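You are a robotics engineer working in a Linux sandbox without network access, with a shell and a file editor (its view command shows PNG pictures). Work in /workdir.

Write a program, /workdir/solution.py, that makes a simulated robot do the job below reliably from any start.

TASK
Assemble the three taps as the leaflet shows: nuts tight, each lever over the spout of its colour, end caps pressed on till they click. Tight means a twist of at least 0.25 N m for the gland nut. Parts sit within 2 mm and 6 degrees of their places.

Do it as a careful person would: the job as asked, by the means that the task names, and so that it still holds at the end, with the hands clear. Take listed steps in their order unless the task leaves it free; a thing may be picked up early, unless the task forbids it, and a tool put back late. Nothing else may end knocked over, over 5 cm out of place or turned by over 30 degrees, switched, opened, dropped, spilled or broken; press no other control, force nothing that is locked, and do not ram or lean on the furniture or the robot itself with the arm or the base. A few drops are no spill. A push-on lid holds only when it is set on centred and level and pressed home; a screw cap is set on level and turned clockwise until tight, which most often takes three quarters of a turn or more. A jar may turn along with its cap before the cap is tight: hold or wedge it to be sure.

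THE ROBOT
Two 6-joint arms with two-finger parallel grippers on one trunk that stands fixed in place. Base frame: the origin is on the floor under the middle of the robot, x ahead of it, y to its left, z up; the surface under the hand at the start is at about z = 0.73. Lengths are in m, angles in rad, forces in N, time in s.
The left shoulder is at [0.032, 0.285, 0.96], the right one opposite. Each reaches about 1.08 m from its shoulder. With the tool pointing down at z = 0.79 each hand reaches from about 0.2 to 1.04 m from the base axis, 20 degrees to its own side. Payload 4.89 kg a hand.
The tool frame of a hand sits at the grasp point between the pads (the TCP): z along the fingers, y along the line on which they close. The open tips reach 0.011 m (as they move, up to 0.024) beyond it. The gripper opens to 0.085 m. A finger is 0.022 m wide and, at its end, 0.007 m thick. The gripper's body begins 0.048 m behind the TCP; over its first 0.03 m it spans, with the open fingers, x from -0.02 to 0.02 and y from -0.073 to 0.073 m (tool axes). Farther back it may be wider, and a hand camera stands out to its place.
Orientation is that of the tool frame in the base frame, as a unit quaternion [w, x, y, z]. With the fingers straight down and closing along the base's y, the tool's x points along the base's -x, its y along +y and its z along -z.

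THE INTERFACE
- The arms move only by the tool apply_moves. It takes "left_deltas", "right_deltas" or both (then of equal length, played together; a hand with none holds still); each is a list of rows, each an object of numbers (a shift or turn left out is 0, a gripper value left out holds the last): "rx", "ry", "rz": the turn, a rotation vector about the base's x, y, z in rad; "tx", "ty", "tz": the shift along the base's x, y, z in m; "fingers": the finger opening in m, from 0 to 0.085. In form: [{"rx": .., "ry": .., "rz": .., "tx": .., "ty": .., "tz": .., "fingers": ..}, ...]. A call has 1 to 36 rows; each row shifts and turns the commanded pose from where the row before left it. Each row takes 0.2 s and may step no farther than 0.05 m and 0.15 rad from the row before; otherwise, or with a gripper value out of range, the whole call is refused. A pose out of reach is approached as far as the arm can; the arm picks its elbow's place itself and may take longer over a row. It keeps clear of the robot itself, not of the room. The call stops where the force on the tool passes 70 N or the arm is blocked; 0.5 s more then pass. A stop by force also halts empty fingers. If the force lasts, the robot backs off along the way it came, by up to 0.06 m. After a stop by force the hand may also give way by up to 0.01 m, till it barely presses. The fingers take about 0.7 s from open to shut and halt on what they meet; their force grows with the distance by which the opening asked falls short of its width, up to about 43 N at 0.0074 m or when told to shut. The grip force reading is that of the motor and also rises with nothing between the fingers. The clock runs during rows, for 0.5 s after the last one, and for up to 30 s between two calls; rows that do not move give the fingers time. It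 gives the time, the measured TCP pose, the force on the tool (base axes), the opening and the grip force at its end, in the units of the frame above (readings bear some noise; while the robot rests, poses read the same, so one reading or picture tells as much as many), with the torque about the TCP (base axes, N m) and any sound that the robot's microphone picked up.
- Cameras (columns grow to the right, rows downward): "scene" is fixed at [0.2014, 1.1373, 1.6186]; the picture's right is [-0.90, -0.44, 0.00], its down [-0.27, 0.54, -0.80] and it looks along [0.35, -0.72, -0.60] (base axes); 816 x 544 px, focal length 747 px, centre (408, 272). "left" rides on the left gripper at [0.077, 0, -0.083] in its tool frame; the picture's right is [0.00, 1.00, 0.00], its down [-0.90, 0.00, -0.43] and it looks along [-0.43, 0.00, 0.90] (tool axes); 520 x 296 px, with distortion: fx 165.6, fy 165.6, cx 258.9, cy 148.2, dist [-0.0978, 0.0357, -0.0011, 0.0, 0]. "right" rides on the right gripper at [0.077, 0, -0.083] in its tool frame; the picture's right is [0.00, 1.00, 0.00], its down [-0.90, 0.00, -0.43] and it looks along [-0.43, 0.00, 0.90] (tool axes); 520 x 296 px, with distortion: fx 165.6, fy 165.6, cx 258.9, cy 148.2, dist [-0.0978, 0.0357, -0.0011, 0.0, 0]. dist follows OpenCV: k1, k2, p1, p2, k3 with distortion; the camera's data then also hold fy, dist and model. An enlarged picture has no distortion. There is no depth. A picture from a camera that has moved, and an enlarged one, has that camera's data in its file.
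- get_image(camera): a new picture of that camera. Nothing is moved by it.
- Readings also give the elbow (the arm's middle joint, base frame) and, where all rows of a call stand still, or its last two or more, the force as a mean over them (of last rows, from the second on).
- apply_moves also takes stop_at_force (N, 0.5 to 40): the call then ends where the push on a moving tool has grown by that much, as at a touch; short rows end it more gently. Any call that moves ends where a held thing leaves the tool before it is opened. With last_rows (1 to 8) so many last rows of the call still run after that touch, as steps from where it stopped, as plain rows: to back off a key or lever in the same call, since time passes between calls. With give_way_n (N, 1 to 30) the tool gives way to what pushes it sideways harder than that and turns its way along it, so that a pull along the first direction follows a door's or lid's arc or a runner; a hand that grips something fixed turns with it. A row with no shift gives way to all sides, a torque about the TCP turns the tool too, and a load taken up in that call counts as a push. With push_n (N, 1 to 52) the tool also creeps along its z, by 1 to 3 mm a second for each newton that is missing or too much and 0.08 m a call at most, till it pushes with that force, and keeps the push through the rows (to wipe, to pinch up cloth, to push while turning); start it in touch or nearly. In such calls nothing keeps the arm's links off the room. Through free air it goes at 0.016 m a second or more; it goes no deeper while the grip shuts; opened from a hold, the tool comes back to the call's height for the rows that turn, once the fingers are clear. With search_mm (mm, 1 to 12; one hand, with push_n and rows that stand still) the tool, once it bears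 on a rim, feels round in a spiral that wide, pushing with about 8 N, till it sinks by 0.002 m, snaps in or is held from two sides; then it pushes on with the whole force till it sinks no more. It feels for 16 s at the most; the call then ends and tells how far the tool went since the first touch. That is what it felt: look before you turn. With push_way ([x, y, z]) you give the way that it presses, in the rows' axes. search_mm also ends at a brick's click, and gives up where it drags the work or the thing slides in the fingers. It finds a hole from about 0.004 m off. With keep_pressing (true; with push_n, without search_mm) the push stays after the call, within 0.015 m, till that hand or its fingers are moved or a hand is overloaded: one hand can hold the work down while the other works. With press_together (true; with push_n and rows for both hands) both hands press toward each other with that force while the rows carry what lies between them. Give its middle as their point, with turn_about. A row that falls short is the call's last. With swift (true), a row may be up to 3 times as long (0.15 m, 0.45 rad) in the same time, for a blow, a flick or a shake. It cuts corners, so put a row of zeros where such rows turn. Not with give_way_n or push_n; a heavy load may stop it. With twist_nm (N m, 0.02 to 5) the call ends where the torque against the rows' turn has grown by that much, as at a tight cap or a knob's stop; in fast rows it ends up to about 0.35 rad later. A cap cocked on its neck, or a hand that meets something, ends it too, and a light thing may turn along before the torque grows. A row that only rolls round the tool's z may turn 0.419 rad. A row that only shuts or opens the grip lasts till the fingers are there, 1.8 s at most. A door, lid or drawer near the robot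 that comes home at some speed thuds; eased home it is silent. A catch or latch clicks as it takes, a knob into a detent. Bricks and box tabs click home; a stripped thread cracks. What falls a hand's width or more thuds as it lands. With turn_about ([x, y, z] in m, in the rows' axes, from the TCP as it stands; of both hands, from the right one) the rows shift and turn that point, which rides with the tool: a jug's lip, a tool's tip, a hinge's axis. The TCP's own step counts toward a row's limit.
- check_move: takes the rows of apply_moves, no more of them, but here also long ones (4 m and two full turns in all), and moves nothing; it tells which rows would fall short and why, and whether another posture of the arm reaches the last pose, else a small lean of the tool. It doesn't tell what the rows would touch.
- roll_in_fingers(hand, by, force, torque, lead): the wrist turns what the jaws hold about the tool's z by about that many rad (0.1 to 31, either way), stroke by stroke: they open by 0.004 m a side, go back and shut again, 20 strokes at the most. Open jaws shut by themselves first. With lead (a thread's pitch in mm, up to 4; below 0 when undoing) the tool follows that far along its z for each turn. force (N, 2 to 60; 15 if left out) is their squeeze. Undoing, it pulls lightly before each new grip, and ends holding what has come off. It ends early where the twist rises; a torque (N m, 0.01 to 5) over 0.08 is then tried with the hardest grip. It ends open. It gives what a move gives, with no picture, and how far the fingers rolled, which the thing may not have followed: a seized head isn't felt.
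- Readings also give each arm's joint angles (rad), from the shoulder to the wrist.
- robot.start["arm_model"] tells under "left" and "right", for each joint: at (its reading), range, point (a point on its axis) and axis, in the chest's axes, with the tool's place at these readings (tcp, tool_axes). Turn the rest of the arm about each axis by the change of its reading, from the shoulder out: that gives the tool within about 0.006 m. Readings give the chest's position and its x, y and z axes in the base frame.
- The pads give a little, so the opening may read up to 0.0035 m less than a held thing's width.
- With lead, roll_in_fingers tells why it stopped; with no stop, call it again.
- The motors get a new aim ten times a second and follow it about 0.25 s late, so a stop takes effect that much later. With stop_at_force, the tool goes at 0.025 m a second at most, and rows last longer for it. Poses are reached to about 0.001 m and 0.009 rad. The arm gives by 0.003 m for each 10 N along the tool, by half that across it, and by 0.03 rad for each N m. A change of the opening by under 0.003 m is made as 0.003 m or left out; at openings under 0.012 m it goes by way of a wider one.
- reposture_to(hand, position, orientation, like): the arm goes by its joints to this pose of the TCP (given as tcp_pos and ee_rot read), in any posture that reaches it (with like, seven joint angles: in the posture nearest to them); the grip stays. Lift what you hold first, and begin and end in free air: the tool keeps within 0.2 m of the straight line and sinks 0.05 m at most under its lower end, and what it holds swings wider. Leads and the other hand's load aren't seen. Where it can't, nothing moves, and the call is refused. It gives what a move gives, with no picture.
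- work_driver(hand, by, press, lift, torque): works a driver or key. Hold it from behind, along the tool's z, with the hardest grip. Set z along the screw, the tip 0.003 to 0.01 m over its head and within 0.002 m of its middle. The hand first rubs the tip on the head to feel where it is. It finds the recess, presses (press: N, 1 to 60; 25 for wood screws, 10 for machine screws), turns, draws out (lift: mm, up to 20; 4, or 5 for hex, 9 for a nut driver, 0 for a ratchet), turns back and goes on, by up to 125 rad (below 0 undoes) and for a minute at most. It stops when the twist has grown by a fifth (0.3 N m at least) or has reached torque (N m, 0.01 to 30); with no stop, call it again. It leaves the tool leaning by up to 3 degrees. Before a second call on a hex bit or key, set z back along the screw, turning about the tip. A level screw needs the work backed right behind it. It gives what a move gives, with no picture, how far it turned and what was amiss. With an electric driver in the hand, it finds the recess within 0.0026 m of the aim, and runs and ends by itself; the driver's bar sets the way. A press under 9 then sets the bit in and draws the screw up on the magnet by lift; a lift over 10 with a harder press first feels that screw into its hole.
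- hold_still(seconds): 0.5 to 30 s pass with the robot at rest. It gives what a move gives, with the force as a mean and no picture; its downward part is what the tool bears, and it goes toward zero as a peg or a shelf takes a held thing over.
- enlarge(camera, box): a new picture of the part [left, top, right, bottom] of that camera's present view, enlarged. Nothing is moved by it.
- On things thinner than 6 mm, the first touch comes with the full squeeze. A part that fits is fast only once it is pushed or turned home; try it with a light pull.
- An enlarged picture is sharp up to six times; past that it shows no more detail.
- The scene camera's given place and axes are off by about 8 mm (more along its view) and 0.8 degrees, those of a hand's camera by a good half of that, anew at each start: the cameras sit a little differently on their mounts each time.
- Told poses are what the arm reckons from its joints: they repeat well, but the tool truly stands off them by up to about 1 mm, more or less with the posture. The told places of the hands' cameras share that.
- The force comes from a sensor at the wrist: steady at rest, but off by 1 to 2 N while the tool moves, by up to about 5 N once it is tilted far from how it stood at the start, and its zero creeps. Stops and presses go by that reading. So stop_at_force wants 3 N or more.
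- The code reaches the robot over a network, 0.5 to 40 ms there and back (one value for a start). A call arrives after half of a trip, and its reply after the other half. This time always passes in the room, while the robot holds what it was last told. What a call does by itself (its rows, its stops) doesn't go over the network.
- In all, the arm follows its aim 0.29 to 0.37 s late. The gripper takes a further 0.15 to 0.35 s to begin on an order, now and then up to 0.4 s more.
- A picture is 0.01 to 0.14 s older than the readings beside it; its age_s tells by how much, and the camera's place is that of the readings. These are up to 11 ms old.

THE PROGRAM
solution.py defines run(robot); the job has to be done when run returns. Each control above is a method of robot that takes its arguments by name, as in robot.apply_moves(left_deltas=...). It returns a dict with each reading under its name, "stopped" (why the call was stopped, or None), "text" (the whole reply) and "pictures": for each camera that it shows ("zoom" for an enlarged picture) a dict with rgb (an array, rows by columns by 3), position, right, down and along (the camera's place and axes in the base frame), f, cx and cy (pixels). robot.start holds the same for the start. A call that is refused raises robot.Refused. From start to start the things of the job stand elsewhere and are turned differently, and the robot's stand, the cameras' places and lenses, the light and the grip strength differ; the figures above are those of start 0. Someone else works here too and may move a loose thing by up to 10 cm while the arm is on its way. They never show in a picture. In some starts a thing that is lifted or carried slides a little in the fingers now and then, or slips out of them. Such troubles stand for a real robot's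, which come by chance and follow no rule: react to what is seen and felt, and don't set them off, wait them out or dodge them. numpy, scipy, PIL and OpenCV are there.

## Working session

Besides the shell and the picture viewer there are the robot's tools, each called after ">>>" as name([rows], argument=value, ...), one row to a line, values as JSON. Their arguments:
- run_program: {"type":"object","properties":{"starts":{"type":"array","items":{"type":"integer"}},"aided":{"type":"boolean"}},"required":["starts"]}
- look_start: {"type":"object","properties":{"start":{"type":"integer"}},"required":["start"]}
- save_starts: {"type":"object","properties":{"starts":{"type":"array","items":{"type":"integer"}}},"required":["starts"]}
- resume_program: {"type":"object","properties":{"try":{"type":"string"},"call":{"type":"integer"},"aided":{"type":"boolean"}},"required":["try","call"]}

Start 0 reads:
clock: 0.0
left_tcp_pos: [0.5284, 0.1863, 1.0562]
left_ee_rot: [0.0, 0.0, 1.0, 0.0]
left_wrist_force: [0.0, 0.0, 0.0]
left_moment: [0.0, 0.0, 0.0]
left_opening: 0.0853
left_gripper_force: 0.1
left_joint angles: [0.204, 0.056, 0.0, 1.737, 1.792, 1.571, 0.204]
left_elbow: [0.0817, 0.408, 1.3841]
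right_tcp_pos: [0.516, -0.2195, 1.1015]
right_ee_rot: [0.001, 0.0, 1.0, 0.0]
right_wrist_force: [0.0, 0.0, 0.0]
right_moment: [0.0, 0.0, 0.0]
right_opening: 0.0853
right_gripper_force: 0.1
right_joint angles: [0.141, -0.024, 0.0, 1.702, 1.677, 1.571, 0.141]
right_elbow: [0.0488, -0.415, 1.385]
chest position: [0.0, -0.0, 0.96]
chest axes: [[1.0, 0.0, 0.0], [0.0, 1.0, 0.0], [0.0, 0.0, 1.0]]
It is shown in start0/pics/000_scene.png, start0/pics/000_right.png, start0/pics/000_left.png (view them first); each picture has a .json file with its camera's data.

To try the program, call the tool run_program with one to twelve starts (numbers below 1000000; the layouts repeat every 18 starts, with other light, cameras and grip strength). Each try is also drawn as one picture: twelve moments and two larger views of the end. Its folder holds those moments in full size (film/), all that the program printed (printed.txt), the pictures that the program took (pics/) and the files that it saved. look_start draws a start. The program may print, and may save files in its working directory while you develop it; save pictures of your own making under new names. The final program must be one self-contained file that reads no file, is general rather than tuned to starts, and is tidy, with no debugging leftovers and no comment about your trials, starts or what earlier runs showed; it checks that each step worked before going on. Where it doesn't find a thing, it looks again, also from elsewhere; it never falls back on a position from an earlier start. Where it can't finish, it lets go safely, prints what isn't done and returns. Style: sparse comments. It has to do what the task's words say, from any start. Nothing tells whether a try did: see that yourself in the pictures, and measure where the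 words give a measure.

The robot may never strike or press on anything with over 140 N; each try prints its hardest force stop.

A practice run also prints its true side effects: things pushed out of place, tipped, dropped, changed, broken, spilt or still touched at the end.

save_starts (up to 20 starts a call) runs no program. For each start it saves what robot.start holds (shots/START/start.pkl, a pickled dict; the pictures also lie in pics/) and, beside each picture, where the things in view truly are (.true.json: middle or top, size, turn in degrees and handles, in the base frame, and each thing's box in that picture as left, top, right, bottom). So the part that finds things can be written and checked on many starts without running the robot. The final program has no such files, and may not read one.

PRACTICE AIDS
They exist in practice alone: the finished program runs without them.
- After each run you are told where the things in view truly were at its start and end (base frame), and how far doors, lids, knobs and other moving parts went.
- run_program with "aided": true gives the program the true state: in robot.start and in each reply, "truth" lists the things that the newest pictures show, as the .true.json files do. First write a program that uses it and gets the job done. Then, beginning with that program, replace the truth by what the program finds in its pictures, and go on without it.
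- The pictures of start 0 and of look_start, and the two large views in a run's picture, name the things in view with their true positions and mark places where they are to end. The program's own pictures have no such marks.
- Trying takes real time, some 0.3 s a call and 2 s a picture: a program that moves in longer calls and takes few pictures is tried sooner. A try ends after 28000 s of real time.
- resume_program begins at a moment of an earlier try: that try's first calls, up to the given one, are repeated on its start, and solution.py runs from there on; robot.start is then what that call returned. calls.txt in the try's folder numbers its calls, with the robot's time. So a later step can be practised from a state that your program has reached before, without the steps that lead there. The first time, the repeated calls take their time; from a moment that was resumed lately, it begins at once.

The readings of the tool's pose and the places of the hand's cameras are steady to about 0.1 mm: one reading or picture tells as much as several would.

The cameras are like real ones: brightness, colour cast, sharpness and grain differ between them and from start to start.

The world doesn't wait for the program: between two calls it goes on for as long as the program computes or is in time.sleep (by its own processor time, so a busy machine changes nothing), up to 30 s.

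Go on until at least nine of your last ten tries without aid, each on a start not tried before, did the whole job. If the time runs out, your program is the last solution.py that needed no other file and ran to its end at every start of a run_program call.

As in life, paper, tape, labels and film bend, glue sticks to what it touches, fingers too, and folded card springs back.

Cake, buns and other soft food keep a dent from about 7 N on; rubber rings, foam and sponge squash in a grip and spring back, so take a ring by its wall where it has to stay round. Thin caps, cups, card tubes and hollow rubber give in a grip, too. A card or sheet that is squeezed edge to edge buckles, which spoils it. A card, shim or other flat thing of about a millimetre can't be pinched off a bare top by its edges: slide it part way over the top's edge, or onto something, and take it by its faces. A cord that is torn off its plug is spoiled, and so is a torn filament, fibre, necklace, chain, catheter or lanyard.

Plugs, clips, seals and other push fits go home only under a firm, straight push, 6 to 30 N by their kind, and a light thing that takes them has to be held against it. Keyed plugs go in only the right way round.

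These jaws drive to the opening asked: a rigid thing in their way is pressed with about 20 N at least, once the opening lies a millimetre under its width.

```bash
cd /workdir; ls -laR . | head -50; cat start0/pics/*.json; nproc; free -g; python3 -c "import cv2, scipy, numpy; print(cv2.__version__, scipy.__version__, numpy.__version__)"; pip list 2>/dev/null
```

```text
.:
total 16
drwxr-xr-x  4 agent agent 4096 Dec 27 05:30 .
drwxr-xr-x 22 root  root  4096 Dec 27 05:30 ..
drwxr-xr-x  2 agent agent 4096 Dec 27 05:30 pics
drwxr-xr-x  3 agent agent 4096 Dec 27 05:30 start0

./pics:
total 8
drwxr-xr-x 2 agent agent 4096 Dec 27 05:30 .
drwxr-xr-x 4 agent agent 4096 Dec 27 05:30 ..

./start0:
total 12
drwxr-xr-x 3 agent agent 4096 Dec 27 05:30 .
drwxr-xr-x 4 agent agent 4096 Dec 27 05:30 ..
drwxr-xr-x 2 agent agent 4096 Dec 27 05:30 pics

./start0/pics:
total 1076
drwxr-xr-x 2 agent agent   4096 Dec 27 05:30 .
drwxr-xr-x 3 agent agent   4096 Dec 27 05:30 ..
-rw-r--r-- 1 agent agent    269 Jan  1  1970 000_left.json
-rw-r--r-- 1 agent agent 217430 Jan  1  1970 000_left.png
-rw-r--r-- 1 agent agent    272 Jan  1  1970 000_right.json
-rw-r--r-- 1 agent agent 227724 Jan  1  1970 000_right.png
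-rw-r--r-- 1 agent agent    197 Jan  1  1970 000_scene.json
-rw-r--r-- 1 agent agent 627613 Jan  1  1970 000_scene.png
{"position": [0.4512, 0.1877, 1.139], "right": [-0.001, 1.0, -0.0003], "down": [0.9024, 0.001, 0.4309], "along": [0.4309, 0.0002, -0.9024], "f": 165.6, "cx": 258.9, "cy": 148.2, "fy": 165.6, "dist": [-0.0978, 0.0357, -0.0011, 0.0, 0], "model": "radial", "age_s": 0.027}{"position": [0.4392, -0.2182, 1.1846], "right": [-0.0008, 1.0, 0.0007], "down": [0.9022, 0.0004, 0.4315], "along": [0.4315, 0.0011, -0.9022], "f": 165.6, "cx": 258.9, "cy": 148.2, "fy": 165.6, "dist": [-0.0978, 0.0357, -0.0011, 0.0, 0], "model": "radial", "age_s": 0.047}{"position": [0.2014, 1.1373, 1.6186], "right": [-0.8969, -0.4422, 0.0], "down": [-0.2663, 0.5402, -0.7983], "along": [0.353, -0.716, -0.6022], "f": 747.3, "cx": 408.0, "cy": 272.0, "age_s": 0.068}2
               total        used        free      shared  buff/cache   available
Mem:               3           0           3           0           0           3
Swap:              0           0           0
4.12.0 1.16.1 2.3.5
```

View /workdir/start0/pics/000_scene.png

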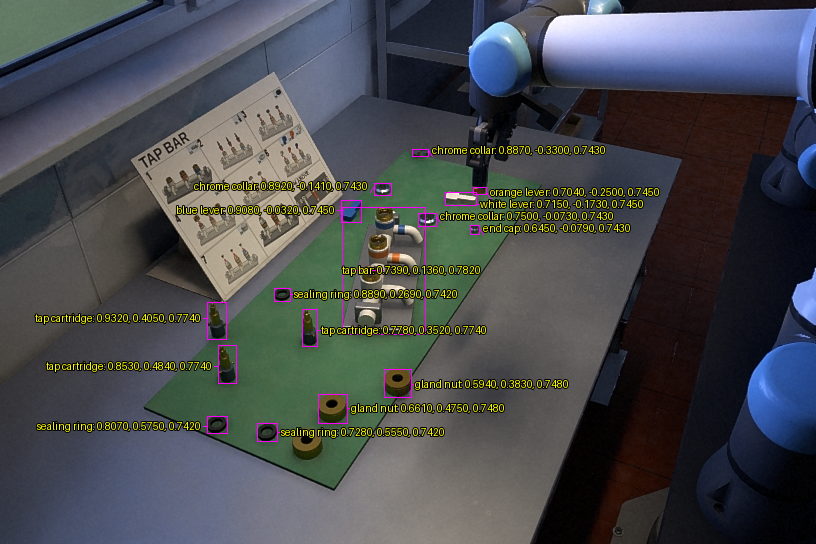

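View /workdir/start0/pics/000_right.png

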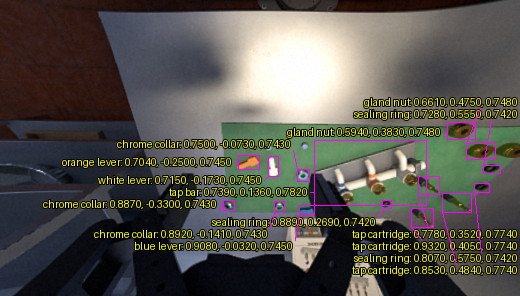

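View /workdir/start0/pics/000_left.png

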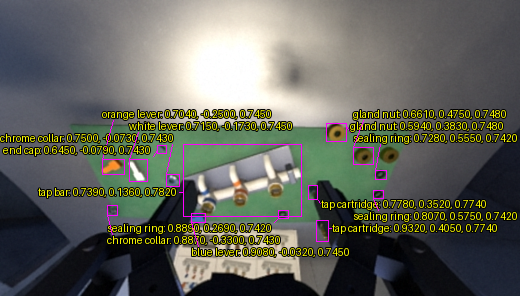

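>>> save_starts(starts=[0,1,2,3,4,5,6,7,8,9,10,11,12,13,14,15,16,17])

```text
shots/0: start.pkl, pics/000_scene.true.json, pics/000_right.true.json, pics/000_left.true.json
shots/1: start.pkl, pics/000_scene.true.json, pics/000_right.true.json, pics/000_left.true.json
shots/2: start.pkl, pics/000_scene.true.json, pics/000_right.true.json, pics/000_left.true.json
shots/3: start.pkl, pics/000_scene.true.json, pics/000_right.true.json, pics/000_left.true.json
shots/4: start.pkl, pics/000_scene.true.json, pics/000_right.true.json, pics/000_left.true.json
shots/5: start.pkl, pics/000_scene.true.json, pics/000_right.true.json, pics/000_left.true.json
shots/6: start.pkl, pics/000_scene.true.json, pics/000_right.true.json, pics/000_left.true.json
shots/7: start.pkl, pics/000_scene.true.json, pics/000_right.true.json, pics/000_left.true.json
shots/8: start.pkl, pics/000_scene.true.json, pics/000_right.true.json, pics/000_left.true.json
shots/9: start.pkl, pics/000_scene.true.json, pics/000_right.true.json, pics/000_left.true.json
shots/10: start.pkl, pics/000_scene.true.json, pics/000_right.true.json, pics/000_left.true.json
shots/11: start.pkl, pics/000_scene.true.json, pics/000_right.true.json, pics/000_left.true.json
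shots/12: start.pkl, pics/000_scene.true.json, pics/000_right.true.json, pics/000_left.true.json
shots/13: start.pkl, pics/000_scene.true.json, pics/000_right.true.json, pics/000_left.true.json
shots/14: start.pkl, pics/000_scene.true.json, pics/000_right.true.json, pics/000_left.true.json
shots/15: start.pkl, pics/000_scene.true.json, pics/000_right.true.json, pics/000_left.true.json
shots/16: start.pkl, pics/000_scene.true.json, pics/000_right.true.json, pics/000_left.true.json
shots/17: start.pkl, pics/000_scene.true.json, pics/000_right.true.json, pics/000_left.true.json
```

```bash
cd /workdir; ls -R shots | head -40; cat shots/0/pics/*scene*.true.json; python3 -c "
import pickle
d=pickle.load(open('shots/0/start.pkl','rb'))
for k,v in d.items():
    if k=='pictures':
        for c,p in v.items(): print(c,{a:(b if a!='rgb' else b.shape) for a,b in p.items()})
    else: print(k,':',v)
"
```

```text
shots:
0
1
10
11
12
13
14
15
16
17
2
3
4
5
6
7
8
9

shots/0:
pics
start.pkl

shots/0/pics:
000_left.json
000_left.png
000_left.true.json
000_right.json
000_right.png
000_right.true.json
000_scene.json
000_scene.png
000_scene.true.json

shots/1:
pics
start.pkl

shots/1/pics:
{"time_s": 0.0, "things": [{"name": "tap bar", "centre": [0.739, 0.136, 0.782], "size": [0.33, 0.12, 0.088], "yaw": -70.0, "tilt": 0, "foot_top_z": [0.738, 0.826], "box": [342, 207, 425, 334]}, {"name": "tap cartridge", "centre": [0.778, 0.352, 0.774], "size": [0.032, 0.024, 0.072], "yaw": 159.0, "tilt": 0, "foot_top_z": [0.738, 0.81], "box": [302, 309, 317, 346]}, {"name": "sealing ring", "centre": [0.889, 0.269, 0.742], "size": [0.028, 0.028, 0.008], "yaw": 49.0, "tilt": 0, "foot_top_z": [0.738, 0.746], "box": [274, 288, 290, 301]}, {"name": "chrome collar", "centre": [0.75, -0.073, 0.743], "size":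 [0.037, 0.037, 0.011], "yaw": -93.0, "tilt": 0, "foot_top_z": [0.738, 0.749], "box": [418, 213, 436, 226]}, {"name": "white lever", "centre": [0.715, -0.173, 0.745], "size": [0.027, 0.066, 0.014], "yaw": -80.0, "tilt": 0, "foot_top_z": [0.738, 0.751], "box": [445, 192, 476, 205]}, {"name": "tap cartridge", "centre": [0.932, 0.405, 0.774], "size": [0.032, 0.024, 0.072], "yaw": -155.0, "tilt": 0, "foot_top_z": [0.738, 0.81], "box": [207, 302, 226, 339]}, {"name": "sealing ring", "centre": [0.807, 0.575, 0.742], "size": [0.028, 0.028, 0.008], "yaw": 37.0, "tilt": 0, "foot_top_z": [0.738, 0.746], "box": [207, 416, 227, 433]}, {"name": "chrome collar", "centre": [0.892, -0.141, 0.743], "size": [0.037, 0.037, 0.011], "yaw": -53.0, "tilt": 0, "foot_top_z": [0.738, 0.749], "box": [374, 183, 391, 195]}, {"name": "orange lever", "centre": [0.704, -0.25, 0.745], "size": [0.027, 0.066, 0.014], "yaw": 27.0, "tilt": 0, "foot_top_z": [0.738, 0.751], "box": [473, 187, 486, 194]}, {"name": "tap cartridge", "centre": [0.853, 0.484, 0.774], "size": [0.032, 0.024, 0.072], "yaw": 80.0, "tilt": 0, "foot_top_z": [0.738, 0.81], "box": [218, 345, 236, 383]}, {"name": "sealing ring", "centre": [0.728, 0.555, 0.742], "size": [0.028, 0.028, 0.008], "yaw": 85.0, "tilt": 0, "foot_top_z": [0.738, 0.746], "box": [257, 423, 277, 441]}, {"name": "chrome collar", "centre": [0.887, -0.33, 0.743], "size": [0.037, 0.037, 0.011], "yaw": -47.0, "tilt": 25, "foot_top_z": [0.727, 0.759], "box": [412, 149, 428, 156]}, {"name": "blue lever", "centre": [0.908, -0.032, 0.745], "size": [0.027, 0.066, 0.014], "yaw": 3.0, "tilt": 0, "foot_top_z": [0.738, 0.751], "box": [341, 200, 361, 222]}, {"name": "gland nut", "centre": [0.594, 0.383, 0.748], "size": [0.042, 0.042, 0.02], "yaw": -46.0, "tilt": 0, "foot_top_z": [0.738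, 0.758], "box": [384, 369, 411, 397]}, {"name": "end cap", "centre": [0.645, -0.079, 0.743], "size": [0.019, 0.019, 0.011], "yaw": -91.0, "tilt": 0, "foot_top_z": [0.738, 0.749], "box": [470, 225, 479, 234]}, {"name": "gland nut", "centre": [0.661, 0.475, 0.748], "size": [0.042, 0.042, 0.02], "yaw": -104.0, "tilt": 0, "foot_top_z": [0.738, 0.758], "box": [318, 394, 347, 423]}]}stopped : None
text : clock: 0.0
left_tcp_pos: [0.5284, 0.1863, 1.0562]
left_ee_rot: [0.0, 0.0, 1.0, 0.0]
left_wrist_force: [0.0, 0.0, 0.0]
left_moment: [0.0, 0.0, 0.0]
left_opening: 0.0853
left_gripper_force: 0.1
left_joint angles: [0.204, 0.056, 0.0, 1.737, 1.792, 1.571, 0.204]
left_elbow: [0.0817, 0.408, 1.3841]
right_tcp_pos: [0.516, -0.2195, 1.1015]
right_ee_rot: [0.001, 0.0, 1.0, 0.0]
right_wrist_force: [0.0, 0.0, 0.0]
right_moment: [0.0, 0.0, 0.0]
right_opening: 0.0853
right_gripper_force: 0.1
right_joint angles: [0.141, -0.024, 0.0, 1.702, 1.677, 1.571, 0.141]
right_elbow: [0.0488, -0.415, 1.385]
chest position: [0.0, -0.0, 0.96]
chest axes: [[1.0, 0.0, 0.0], [0.0, 1.0, 0.0], [0.0, 0.0, 1.0]]
clock : 0.0
left_tcp_pos : [0.5284, 0.1863, 1.0562]
left_ee_rot : [0.0, 0.0, 1.0, 0.0]
left_wrist_force : [0.0, 0.0, 0.0]
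left_moment : [0.0, 0.0, 0.0]
left_opening : 0.0853
left_gripper_force : 0.1
left_joint angles : [0.204, 0.056, 0.0, 1.737, 1.792, 1.571, 0.204]
left_elbow : [0.0817, 0.408, 1.3841]
right_tcp_pos : [0.516, -0.2195, 1.1015]
right_ee_rot : [0.001, 0.0, 1.0, 0.0]
right_wrist_force : [0.0, 0.0, 0.0]
right_moment : [0.0, 0.0, 0.0]
right_opening : 0.0853
right_gripper_force : 0.1
right_joint angles : [0.141, -0.024, 0.0, 1.702, 1.677, 1.571, 0.141]
right_elbow : [0.0488, -0.415, 1.385]
chest position : [0.0, -0.0, 0.96]
chest axes : [[1.0, 0.0, 0.0], [0.0, 1.0, 0.0], [0.0, 0.0, 1.0]]
scene {'position': array([0.2014, 1.1373, 1.6186]), 'right': array([-0.8969, -0.4422,  0.    ]), 'down': array([-0.2663,  0.5402, -0.7983]), 'along': array([ 0.353 , -0.716 , -0.6022]), 'f': 747.3, 'cx': 408.0, 'cy': 272.0, 'age_s': 0.068, 'rgb': (544, 816, 3)}
right {'position': array([ 0.4392, -0.2182,  1.1846]), 'right': array([-8.e-04,  1.e+00,  7.e-04]), 'down': array([9.022e-01, 4.000e-04, 4.315e-01]), 'along': array([ 0.4315,  0.0011, -0.9022]), 'f': 165.6, 'cx': 258.9, 'cy': 148.2, 'fy': 165.6, 'dist': array([-0.0978,  0.0357, -0.0011,  0.    ,  0.    ]), 'model': 'radial', 'age_s': 0.047, 'rgb': (296, 520, 3)}
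left {'position': array([0.4512, 0.1877, 1.139 ]), 'right': array([-1.e-03,  1.e+00, -3.e-04]), 'down': array([0.9024, 0.001 , 0.4309]), 'along': array([ 4.309e-01,  2.000e-04, -9.024e-01]), 'f': 165.6, 'cx': 258.9, 'cy': 148.2, 'fy': 165.6, 'dist': array([-0.0978,  0.0357, -0.0011,  0.    ,  0.    ]), 'model': 'radial', 'age_s': 0.027, 'rgb': (296, 520, 3)}
arm_model : {'left': {'at': [0.20368, 0.05585, 0.0, 1.73625, 1.79245, 1.57062, 0.20351], 'range': [[-2.96706, 2.96706], [-1.65806, 1.95477], [0.0, 0.0], [0.03491, 2.86234], [-1.15192, 4.76475], [-2.96706, 2.96706], [-3.05433, 3.05433]], 'point': [[0.06, 0.42, 0.0], [0.0321, 0.2849, 0.0], [0.0321, 0.2849, 0.0], [0.0818, 0.4083, 0.4243], [0.4564, 0.331, 0.3382], [0.4307, 0.2066, 0.3382], [0.5286, 0.1864, 0.2383]], 'axis': [[0.0, 0.0, -1.0], [0.2023, 0.9793, 0.0], [0.0, 0.0, 0.0], [0.2023, 0.9793, 0.0], [-0.2023, -0.9793, 0.0], [0.9793, -0.2023, 0.0002], [-0.0001, 0.0002, 1.0]], 'slides': [False, False, False, False, False, False, False], 'tcp': [0.5286, 0.1863, 0.0962], 'tool_axes': [[-1.0, 0.0001, -0.0001], [0.0001, 1.0, -0.0002], [0.0001, -0.0002, -1.0]]}, 'right': {'at': [0.14172, -0.02443, 0.0, 1.70117, 1.67779, 1.57027, 0.14172], 'range': [[-2.96706, 2.96706], [-1.65806, 1.95477], [0.0, 0.0], [0.03491, 2.86234], [-1.15192, 4.76475], [-2.96706, 2.96706], [-3.05433, 3.05433]], 'point': [[0.06, -0.42, 0.0], [0.0405, -0.2834, 0.0], [0.0405, -0.2834, 0.0], [0.0487, -0.4145, 0.4249], [0.4346, -0.3595, 0.3834], [0.4167, -0.2338, 0.3834], [0.5158, -0.2196, 0.2835]], 'axis': [[0.0, 0.0, 1.0], [-0.1412, 0.99, 0.0], [0.0, 0.0, 0.0], [-0.1412, 0.99, 0.0], [0.1412, -0.99, 0.0], [-0.99, -0.1412, -0.001], [0.001, 0.0007, -1.0]], 'slides': [False, False, False, False, False, False, False], 'tcp': [0.5159, -0.2195, 0.1414], 'tool_axes':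 [[-1.0, 0.0, -0.001], [0.0, 1.0, 0.0007], [0.001, 0.0007, -1.0]]}}
```

```bash
cd /workdir; python3 -c "
import json,glob
for s in range(18):
    T={}
    for c in ['scene','left','right']:
        for t in json.load(open(f'shots/{s}/pics/000_{c}.true.json'))['things']:
            T[(t['name'],tuple(t['centre']))]=t
    print('START',s,len(T), json.load(open(f'shots/{s}/pics/000_scene.json'))['position'])
    if s<4:
      for k in sorted(T):
        t=T[k]; print('  ',t['name'],t['centre'],t['size'],t['yaw'],t['tilt'],t['foot_top_z'], {a:b for a,b in t.items() if a not in ('name','centre','size','yaw','tilt','foot_top_z','box')})
    else:
      for k in sorted(T):
        t=T[k]
        if t['name']=='tap bar' or t['tilt']: print('  ',t['name'],t['centre'],t['size'],t['yaw'],t['tilt'],t['foot_top_z'])
      print('  ',sorted(set((k[0],tuple(T[k]['size'])) for k in T)))
"
python3 -c "
from PIL import Image
ims=[Image.open(f'/workdir/shots/{s}/pics/000_scene.png') for s in range(18)]
for k in range(3):
    W=Image.new('RGB',(816*2,544*3))
    for i in range(6): W.paste(ims[k*6+i],((i%2)*816,(i//2)*544))
    W.save(f'/tmp/m{k}.png')
"
```

```text
START 0 16 [0.2014, 1.1373, 1.6186]
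   blue lever [0.908, -0.032, 0.745] [0.027, 0.066, 0.014] 3.0 0 [0.738, 0.751] {}
   chrome collar [0.75, -0.073, 0.743] [0.037, 0.037, 0.011] -93.0 0 [0.738, 0.749] {}
   chrome collar [0.887, -0.33, 0.743] [0.037, 0.037, 0.011] -47.0 25 [0.727, 0.759] {}
   chrome collar [0.892, -0.141, 0.743] [0.037, 0.037, 0.011] -53.0 0 [0.738, 0.749] {}
   end cap [0.645, -0.079, 0.743] [0.019, 0.019, 0.011] -91.0 0 [0.738, 0.749] {}
   gland nut [0.594, 0.383, 0.748] [0.042, 0.042, 0.02] -46.0 0 [0.738, 0.758] {}
   gland nut [0.661, 0.475, 0.748] [0.042, 0.042, 0.02] -104.0 0 [0.738, 0.758] {}
   orange lever [0.704, -0.25, 0.745] [0.027, 0.066, 0.014] 27.0 0 [0.738, 0.751] {}
   sealing ring [0.728, 0.555, 0.742] [0.028, 0.028, 0.008] 85.0 0 [0.738, 0.746] {}
   sealing ring [0.807, 0.575, 0.742] [0.028, 0.028, 0.008] 37.0 0 [0.738, 0.746] {}
   sealing ring [0.889, 0.269, 0.742] [0.028, 0.028, 0.008] 49.0 0 [0.738, 0.746] {}
   tap bar [0.739, 0.136, 0.782] [0.33, 0.12, 0.088] -70.0 0 [0.738, 0.826] {}
   tap cartridge [0.778, 0.352, 0.774] [0.032, 0.024, 0.072] 159.0 0 [0.738, 0.81] {}
   tap cartridge [0.853, 0.484, 0.774] [0.032, 0.024, 0.072] 80.0 0 [0.738, 0.81] {}
   tap cartridge [0.932, 0.405, 0.774] [0.032, 0.024, 0.072] -155.0 0 [0.738, 0.81] {}
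   white lever [0.715, -0.173, 0.745] [0.027, 0.066, 0.014] -80.0 0 [0.738, 0.751] {}
START 1 16 [0.5918, 0.8205, 1.5635]
   blue lever [0.78, -0.074, 0.745] [0.027, 0.066, 0.014] -91.0 0 [0.738, 0.751] {}
   chrome collar [0.858, -0.082, 0.743] [0.037, 0.037, 0.011] 106.0 0 [0.738, 0.749] {}
   chrome collar [0.922, 0.104, 0.743] [0.037, 0.037, 0.011] -108.0 0 [0.738, 0.749] {}
   chrome collar [0.946, -0.3, 0.743] [0.037, 0.037, 0.011] 156.0 0 [0.738, 0.749] {}
   end cap [0.67, -0.051, 0.743] [0.019, 0.019, 0.011] 13.0 0 [0.738, 0.749] {}
   gland nut [0.648, 0.308, 0.748] [0.042, 0.042, 0.02] -116.0 0 [0.738, 0.758] {}
   gland nut [0.696, 0.228, 0.748] [0.042, 0.042, 0.02] -92.0 0 [0.738, 0.758] {}
   orange lever [0.814, -0.286, 0.745] [0.027, 0.066, 0.014] -48.0 0 [0.738, 0.751] {}
   sealing ring [0.76, 0.49, 0.742] [0.028, 0.028, 0.008] -167.0 0 [0.738, 0.746] {}
   sealing ring [0.788, 0.355, 0.742] [0.028, 0.028, 0.008] -91.0 0 [0.738, 0.746] {}
   sealing ring [0.962, 0.446, 0.742] [0.028, 0.028, 0.008] -140.0 0 [0.738, 0.746] {}
   tap bar [0.808, 0.14, 0.782] [0.33, 0.12, 0.088] -91.0 0 [0.738, 0.826] {}
   tap cartridge [0.855, 0.492, 0.774] [0.032, 0.024, 0.072] -167.0 0 [0.738, 0.81] {}
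   tap cartridge [0.92, 0.173, 0.774] [0.032, 0.024, 0.072] -162.0 0 [0.738, 0.81] {}
   tap cartridge [0.936, 0.546, 0.774] [0.032, 0.024, 0.072] 54.0 0 [0.738, 0.81] {}
   white lever [0.768, -0.141, 0.745] [0.027, 0.066, 0.014] -16.0 0 [0.738, 0.751] {}
START 2 16 [0.073, 1.0084, 1.4208]
   blue lever [0.803, 0.373, 0.745] [0.027, 0.066, 0.014] 11.0 0 [0.738, 0.751] {}
   chrome collar [0.608, -0.041, 0.743] [0.037, 0.037, 0.011] -88.0 0 [0.738, 0.749] {}
   chrome collar [0.81, 0.131, 0.743] [0.037, 0.037, 0.011] 177.0 0 [0.738, 0.749] {}
   chrome collar [0.828, -0.089, 0.743] [0.037, 0.037, 0.011] -21.0 0 [0.738, 0.749] {}
   end cap [0.481, 0.396, 0.743] [0.019, 0.019, 0.011] -136.0 0 [0.738, 0.749] {}
   gland nut [0.501, 0.533, 0.748] [0.042, 0.042, 0.02] 122.0 0 [0.738, 0.758] {}
   gland nut [0.537, 0.799, 0.748] [0.042, 0.042, 0.02] -123.0 0 [0.738, 0.758] {}
   orange lever [0.682, -0.086, 0.745] [0.027, 0.066, 0.014] 21.0 0 [0.738, 0.751] {}
   sealing ring [0.649, 0.591, 0.742] [0.028, 0.028, 0.008] 59.0 0 [0.738, 0.746] {}
   sealing ring [0.702, 0.556, 0.742] [0.028, 0.028, 0.008] 28.0 0 [0.738, 0.746] {}
   sealing ring [0.734, 0.785, 0.742] [0.028, 0.028, 0.008] 151.0 0 [0.738, 0.746] {}
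   tap bar [0.64, 0.301, 0.782] [0.33, 0.12, 0.088] 92.0 0 [0.738, 0.826] {}
   tap cartridge [0.707, 0.712, 0.774] [0.032, 0.024, 0.072] -113.0 0 [0.738, 0.81] {}
   tap cartridge [0.773, 0.455, 0.774] [0.032, 0.024, 0.072] 67.0 0 [0.738, 0.81] {}
   tap cartridge [0.785, 0.798, 0.774] [0.032, 0.024, 0.072] -66.0 0 [0.738, 0.81] {}
   white lever [0.718, 0.013, 0.745] [0.027, 0.066, 0.014] -46.0 0 [0.738, 0.751] {}
START 3 16 [0.3364, -0.681, 1.1876]
   blue lever [0.851, 0.184, 0.745] [0.027, 0.066, 0.014] 124.0 0 [0.738, 0.751] {}
   chrome collar [0.717, -0.269, 0.743] [0.037, 0.037, 0.011] 1.0 0 [0.738, 0.749] {}
   chrome collar [0.808, -0.263, 0.743] [0.037, 0.037, 0.011] 140.0 0 [0.738, 0.749] {}
   chrome collar [0.827, -0.006, 0.743] [0.037, 0.037, 0.011] -14.0 0 [0.738, 0.749] {}
   end cap [0.628, 0.007, 0.743] [0.019, 0.019, 0.011] 93.0 0 [0.738, 0.749] {}
   gland nut [0.506, 0.085, 0.74] [0.042, 0.042, 0.02] -142.0 0 [0.73, 0.75] {}
   gland nut [0.512, 0.31, 0.745] [0.042, 0.042, 0.02] 16.0 12 [0.729, 0.76] {}
   orange lever [0.741, -0.198, 0.745] [0.027, 0.066, 0.014] -30.0 0 [0.738, 0.751] {}
   sealing ring [0.687, 0.589, 0.742] [0.028, 0.028, 0.008] -147.0 0 [0.738, 0.746] {}
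   sealing ring [0.749, 0.412, 0.742] [0.028, 0.028, 0.008] -20.0 0 [0.738, 0.746] {}
   sealing ring [0.852, 0.295, 0.742] [0.028, 0.028, 0.008] -88.0 0 [0.738, 0.746] {}
   tap bar [0.725, 0.19, 0.782] [0.33, 0.12, 0.088] -90.0 0 [0.738, 0.826] {}
   tap cartridge [0.784, 0.727, 0.742] [0.032, 0.024, 0.072] -15.0 90 [0.727, 0.757] {}
   tap cartridge [0.84, 0.456, 0.774] [0.032, 0.024, 0.072] -147.0 0 [0.738, 0.81] {}
   tap cartridge [0.846, 0.389, 0.774] [0.032, 0.024, 0.072] -114.0 0 [0.738, 0.81] {}
   white lever [0.701, -0.105, 0.745] [0.027, 0.066, 0.014] -90.0 0 [0.738, 0.751] {}
START 4 16 [0.3496, 0.891, 1.4843]
   gland nut [0.517, 0.357, 0.746] [0.042, 0.042, 0.02] 31.0 16 [0.728, 0.763]
   orange lever [0.733, -0.219, 0.744] [0.027, 0.066, 0.014] -102.0 22 [0.73, 0.758]
   tap bar [0.725, 0.245, 0.782] [0.33, 0.12, 0.088] -89.0 0 [0.738, 0.826]
   [('blue lever', (0.027, 0.066, 0.014)), ('chrome collar', (0.037, 0.037, 0.011)), ('end cap', (0.019, 0.019, 0.011)), ('gland nut', (0.042, 0.042, 0.02)), ('orange lever', (0.027, 0.066, 0.014)), ('sealing ring', (0.028, 0.028, 0.008)), ('tap bar', (0.33, 0.12, 0.088)), ('tap cartridge', (0.032, 0.024, 0.072)), ('white lever', (0.027, 0.066, 0.014))]
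START 5 16 [0.2511, 1.1408, 1.6061]
   chrome collar [0.896, -0.323, 0.743] [0.037, 0.037, 0.011] -152.0 24 [0.727, 0.758]
   tap bar [0.825, 0.14, 0.782] [0.33, 0.12, 0.088] -90.0 0 [0.738, 0.826]
   [('blue lever', (0.027, 0.066, 0.014)), ('chrome collar', (0.037, 0.037, 0.011)), ('end cap', (0.019, 0.019, 0.011)), ('gland nut', (0.042, 0.042, 0.02)), ('orange lever', (0.027, 0.066, 0.014)), ('sealing ring', (0.028, 0.028, 0.008)), ('tap bar', (0.33, 0.12, 0.088)), ('tap cartridge', (0.032, 0.024, 0.072)), ('white lever', (0.027, 0.066, 0.014))]
START 6 16 [0.5127, 0.9444, 1.4193]
   chrome collar [1.014, -0.081, 0.743] [0.037, 0.037, 0.011] -111.0 23 [0.728, 0.757]
   tap bar [0.849, 0.084, 0.782] [0.33, 0.12, 0.088] -3.0 0 [0.738, 0.826]
   [('blue lever', (0.027, 0.066, 0.014)), ('chrome collar', (0.037, 0.037, 0.011)), ('end cap', (0.019, 0.019, 0.011)), ('gland nut', (0.042, 0.042, 0.02)), ('orange lever', (0.027, 0.066, 0.014)), ('sealing ring', (0.028, 0.028, 0.008)), ('tap bar', (0.33, 0.12, 0.088)), ('tap cartridge', (0.032, 0.024, 0.072)), ('white lever', (0.027, 0.066, 0.014))]
START 7 16 [0.4731, -0.3455, 1.6753]
   sealing ring [0.818, 0.646, 0.739] [0.028, 0.028, 0.008] -15.0 21 [0.729, 0.749]
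   tap bar [0.819, 0.177, 0.782] [0.33, 0.12, 0.088] -92.0 0 [0.738, 0.826]
   [('blue lever', (0.027, 0.066, 0.014)), ('chrome collar', (0.037, 0.037, 0.011)), ('end cap', (0.019, 0.019, 0.011)), ('gland nut', (0.042, 0.042, 0.02)), ('orange lever', (0.027, 0.066, 0.014)), ('sealing ring', (0.028, 0.028, 0.008)), ('tap bar', (0.33, 0.12, 0.088)), ('tap cartridge', (0.032, 0.024, 0.072)), ('white lever', (0.027, 0.066, 0.014))]
START 8 16 [0.5491, 0.9389, 1.4113]
   chrome collar [0.752, -0.281, 0.741] [0.037, 0.037, 0.011] 25.0 17 [0.728, 0.753]
   tap bar [0.777, 0.189, 0.782] [0.33, 0.12, 0.088] -91.0 0 [0.738, 0.826]
   [('blue lever', (0.027, 0.066, 0.014)), ('chrome collar', (0.037, 0.037, 0.011)), ('end cap', (0.019, 0.019, 0.011)), ('gland nut', (0.042, 0.042, 0.02)), ('orange lever', (0.027, 0.066, 0.014)), ('sealing ring', (0.028, 0.028, 0.008)), ('tap bar', (0.33, 0.12, 0.088)), ('tap cartridge', (0.032, 0.024, 0.072)), ('white lever', (0.027, 0.066, 0.014))]
START 9 16 [0.2421, -0.6299, 1.0762]
   gland nut [0.513, 0.524, 0.745] [0.042, 0.042, 0.02] 3.0 13 [0.73, 0.759]
   gland nut [0.519, 0.609, 0.746] [0.042, 0.042, 0.02] -48.0 16 [0.728, 0.763]
   orange lever [0.652, -0.227, 0.743] [0.027, 0.066, 0.014] 43.0 13 [0.729, 0.757]
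   tap bar [0.658, 0.361, 0.782] [0.33, 0.12, 0.088] 82.0 0 [0.738, 0.826]
   tap cartridge [0.949, 0.562, 0.742] [0.032, 0.024, 0.072] -97.0 90 [0.723, 0.761]
   [('blue lever', (0.027, 0.066, 0.014)), ('chrome collar', (0.037, 0.037, 0.011)), ('end cap', (0.019, 0.019, 0.011)), ('gland nut', (0.042, 0.042, 0.02)), ('orange lever', (0.027, 0.066, 0.014)), ('sealing ring', (0.028, 0.028, 0.008)), ('tap bar', (0.33, 0.12, 0.088)), ('tap cartridge', (0.032, 0.024, 0.072)), ('white lever', (0.027, 0.066, 0.014))]
START 10 16 [0.3816, 0.9202, 1.5125]
   tap bar [0.77, 0.221, 0.782] [0.33, 0.12, 0.088] -91.0 0 [0.738, 0.826]
   [('blue lever', (0.027, 0.066, 0.014)), ('chrome collar', (0.037, 0.037, 0.011)), ('end cap', (0.019, 0.019, 0.011)), ('gland nut', (0.042, 0.042, 0.02)), ('orange lever', (0.027, 0.066, 0.014)), ('sealing ring', (0.028, 0.028, 0.008)), ('tap bar', (0.33, 0.12, 0.088)), ('tap cartridge', (0.032, 0.024, 0.072)), ('white lever', (0.027, 0.066, 0.014))]
START 11 16 [0.3117, 0.7287, 1.4975]
   sealing ring [1.034, 0.441, 0.74] [0.028, 0.028, 0.008] -84.0 28 [0.729, 0.751]
   tap bar [0.82, 0.289, 0.782] [0.33, 0.12, 0.088] 4.0 0 [0.738, 0.826]
   [('blue lever', (0.027, 0.066, 0.014)), ('chrome collar', (0.037, 0.037, 0.011)), ('end cap', (0.019, 0.019, 0.011)), ('gland nut', (0.042, 0.042, 0.02)), ('orange lever', (0.027, 0.066, 0.014)), ('sealing ring', (0.028, 0.028, 0.008)), ('tap bar', (0.33, 0.12, 0.088)), ('tap cartridge', (0.032, 0.024, 0.072)), ('white lever', (0.027, 0.066, 0.014))]
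START 12 16 [0.3427, 0.8115, 1.4637]
   chrome collar [0.713, -0.299, 0.742] [0.037, 0.037, 0.011] 82.0 23 [0.729, 0.756]
   tap bar [0.72, 0.165, 0.782] [0.33, 0.12, 0.088] -90.0 0 [0.738, 0.826]
   tap cartridge [0.954, 0.507, 0.742] [0.032, 0.024, 0.072] 101.0 90 [0.723, 0.761]
   [('blue lever', (0.027, 0.066, 0.014)), ('chrome collar', (0.037, 0.037, 0.011)), ('end cap', (0.019, 0.019, 0.011)), ('gland nut', (0.042, 0.042, 0.02)), ('orange lever', (0.027, 0.066, 0.014)), ('sealing ring', (0.028, 0.028, 0.008)), ('tap bar', (0.33, 0.12, 0.088)), ('tap cartridge', (0.032, 0.024, 0.072)), ('white lever', (0.027, 0.066, 0.014))]
START 13 16 [0.0693, 0.7919, 1.4362]
   gland nut [0.509, 0.259, 0.744] [0.042, 0.042, 0.02] -96.0 11 [0.73, 0.759]
   tap bar [0.759, 0.239, 0.782] [0.33, 0.12, 0.088] -96.0 0 [0.738, 0.826]
   [('blue lever', (0.027, 0.066, 0.014)), ('chrome collar', (0.037, 0.037, 0.011)), ('end cap', (0.019, 0.019, 0.011)), ('gland nut', (0.042, 0.042, 0.02)), ('orange lever', (0.027, 0.066, 0.014)), ('sealing ring', (0.028, 0.028, 0.008)), ('tap bar', (0.33, 0.12, 0.088)), ('tap cartridge', (0.032, 0.024, 0.072)), ('white lever', (0.027, 0.066, 0.014))]
START 14 16 [0.492, 0.9743, 1.4564]
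   chrome collar [0.94, -0.147, 0.743] [0.037, 0.037, 0.011] 82.0 25 [0.729, 0.757]
   gland nut [0.618, 0.66, 0.747] [0.042, 0.042, 0.02] 99.0 19 [0.729, 0.764]
   tap bar [0.779, 0.196, 0.782] [0.33, 0.12, 0.088] -89.0 0 [0.738, 0.826]
   [('blue lever', (0.027, 0.066, 0.014)), ('chrome collar', (0.037, 0.037, 0.011)), ('end cap', (0.019, 0.019, 0.011)), ('gland nut', (0.042, 0.042, 0.02)), ('orange lever', (0.027, 0.066, 0.014)), ('sealing ring', (0.028, 0.028, 0.008)), ('tap bar', (0.33, 0.12, 0.088)), ('tap cartridge', (0.032, 0.024, 0.072)), ('white lever', (0.027, 0.066, 0.014))]
START 15 16 [0.1941, 0.9267, 1.4908]
   chrome collar [0.767, -0.169, 0.742] [0.037, 0.037, 0.011] 71.0 20 [0.729, 0.755]
   sealing ring [0.72, 0.76, 0.741] [0.028, 0.028, 0.008] -124.0 32 [0.727, 0.754]
   tap bar [0.672, 0.238, 0.782] [0.33, 0.12, 0.088] 165.0 0 [0.738, 0.826]
   [('blue lever', (0.027, 0.066, 0.014)), ('chrome collar', (0.037, 0.037, 0.011)), ('end cap', (0.019, 0.019, 0.011)), ('gland nut', (0.042, 0.042, 0.02)), ('orange lever', (0.027, 0.066, 0.014)), ('sealing ring', (0.028, 0.028, 0.008)), ('tap bar', (0.33, 0.12, 0.088)), ('tap cartridge', (0.032, 0.024, 0.072)), ('white lever', (0.027, 0.066, 0.014))]
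START 16 16 [0.2022, 1.1416, 1.5376]
   tap bar [0.823, 0.192, 0.782] [0.33, 0.12, 0.088] -91.0 0 [0.738, 0.826]
   [('blue lever', (0.027, 0.066, 0.014)), ('chrome collar', (0.037, 0.037, 0.011)), ('end cap', (0.019, 0.019, 0.011)), ('gland nut', (0.042, 0.042, 0.02)), ('orange lever', (0.027, 0.066, 0.014)), ('sealing ring', (0.028, 0.028, 0.008)), ('tap bar', (0.33, 0.12, 0.088)), ('tap cartridge', (0.032, 0.024, 0.072)), ('white lever', (0.027, 0.066, 0.014))]
START 17 16 [0.2911, 1.1954, 1.6037]
   chrome collar [0.768, -0.273, 0.742] [0.037, 0.037, 0.011] 12.0 20 [0.729, 0.755]
   gland nut [0.618, 0.442, 0.747] [0.042, 0.042, 0.02] -79.0 19 [0.729, 0.765]
   tap bar [0.799, 0.192, 0.782] [0.33, 0.12, 0.088] -95.0 0 [0.738, 0.826]
   [('blue lever', (0.027, 0.066, 0.014)), ('chrome collar', (0.037, 0.037, 0.011)), ('end cap', (0.019, 0.019, 0.011)), ('gland nut', (0.042, 0.042, 0.02)), ('orange lever', (0.027, 0.066, 0.014)), ('sealing ring', (0.028, 0.028, 0.008)), ('tap bar', (0.33, 0.12, 0.088)), ('tap cartridge', (0.032, 0.024, 0.072)), ('white lever', (0.027, 0.066, 0.014))]
```

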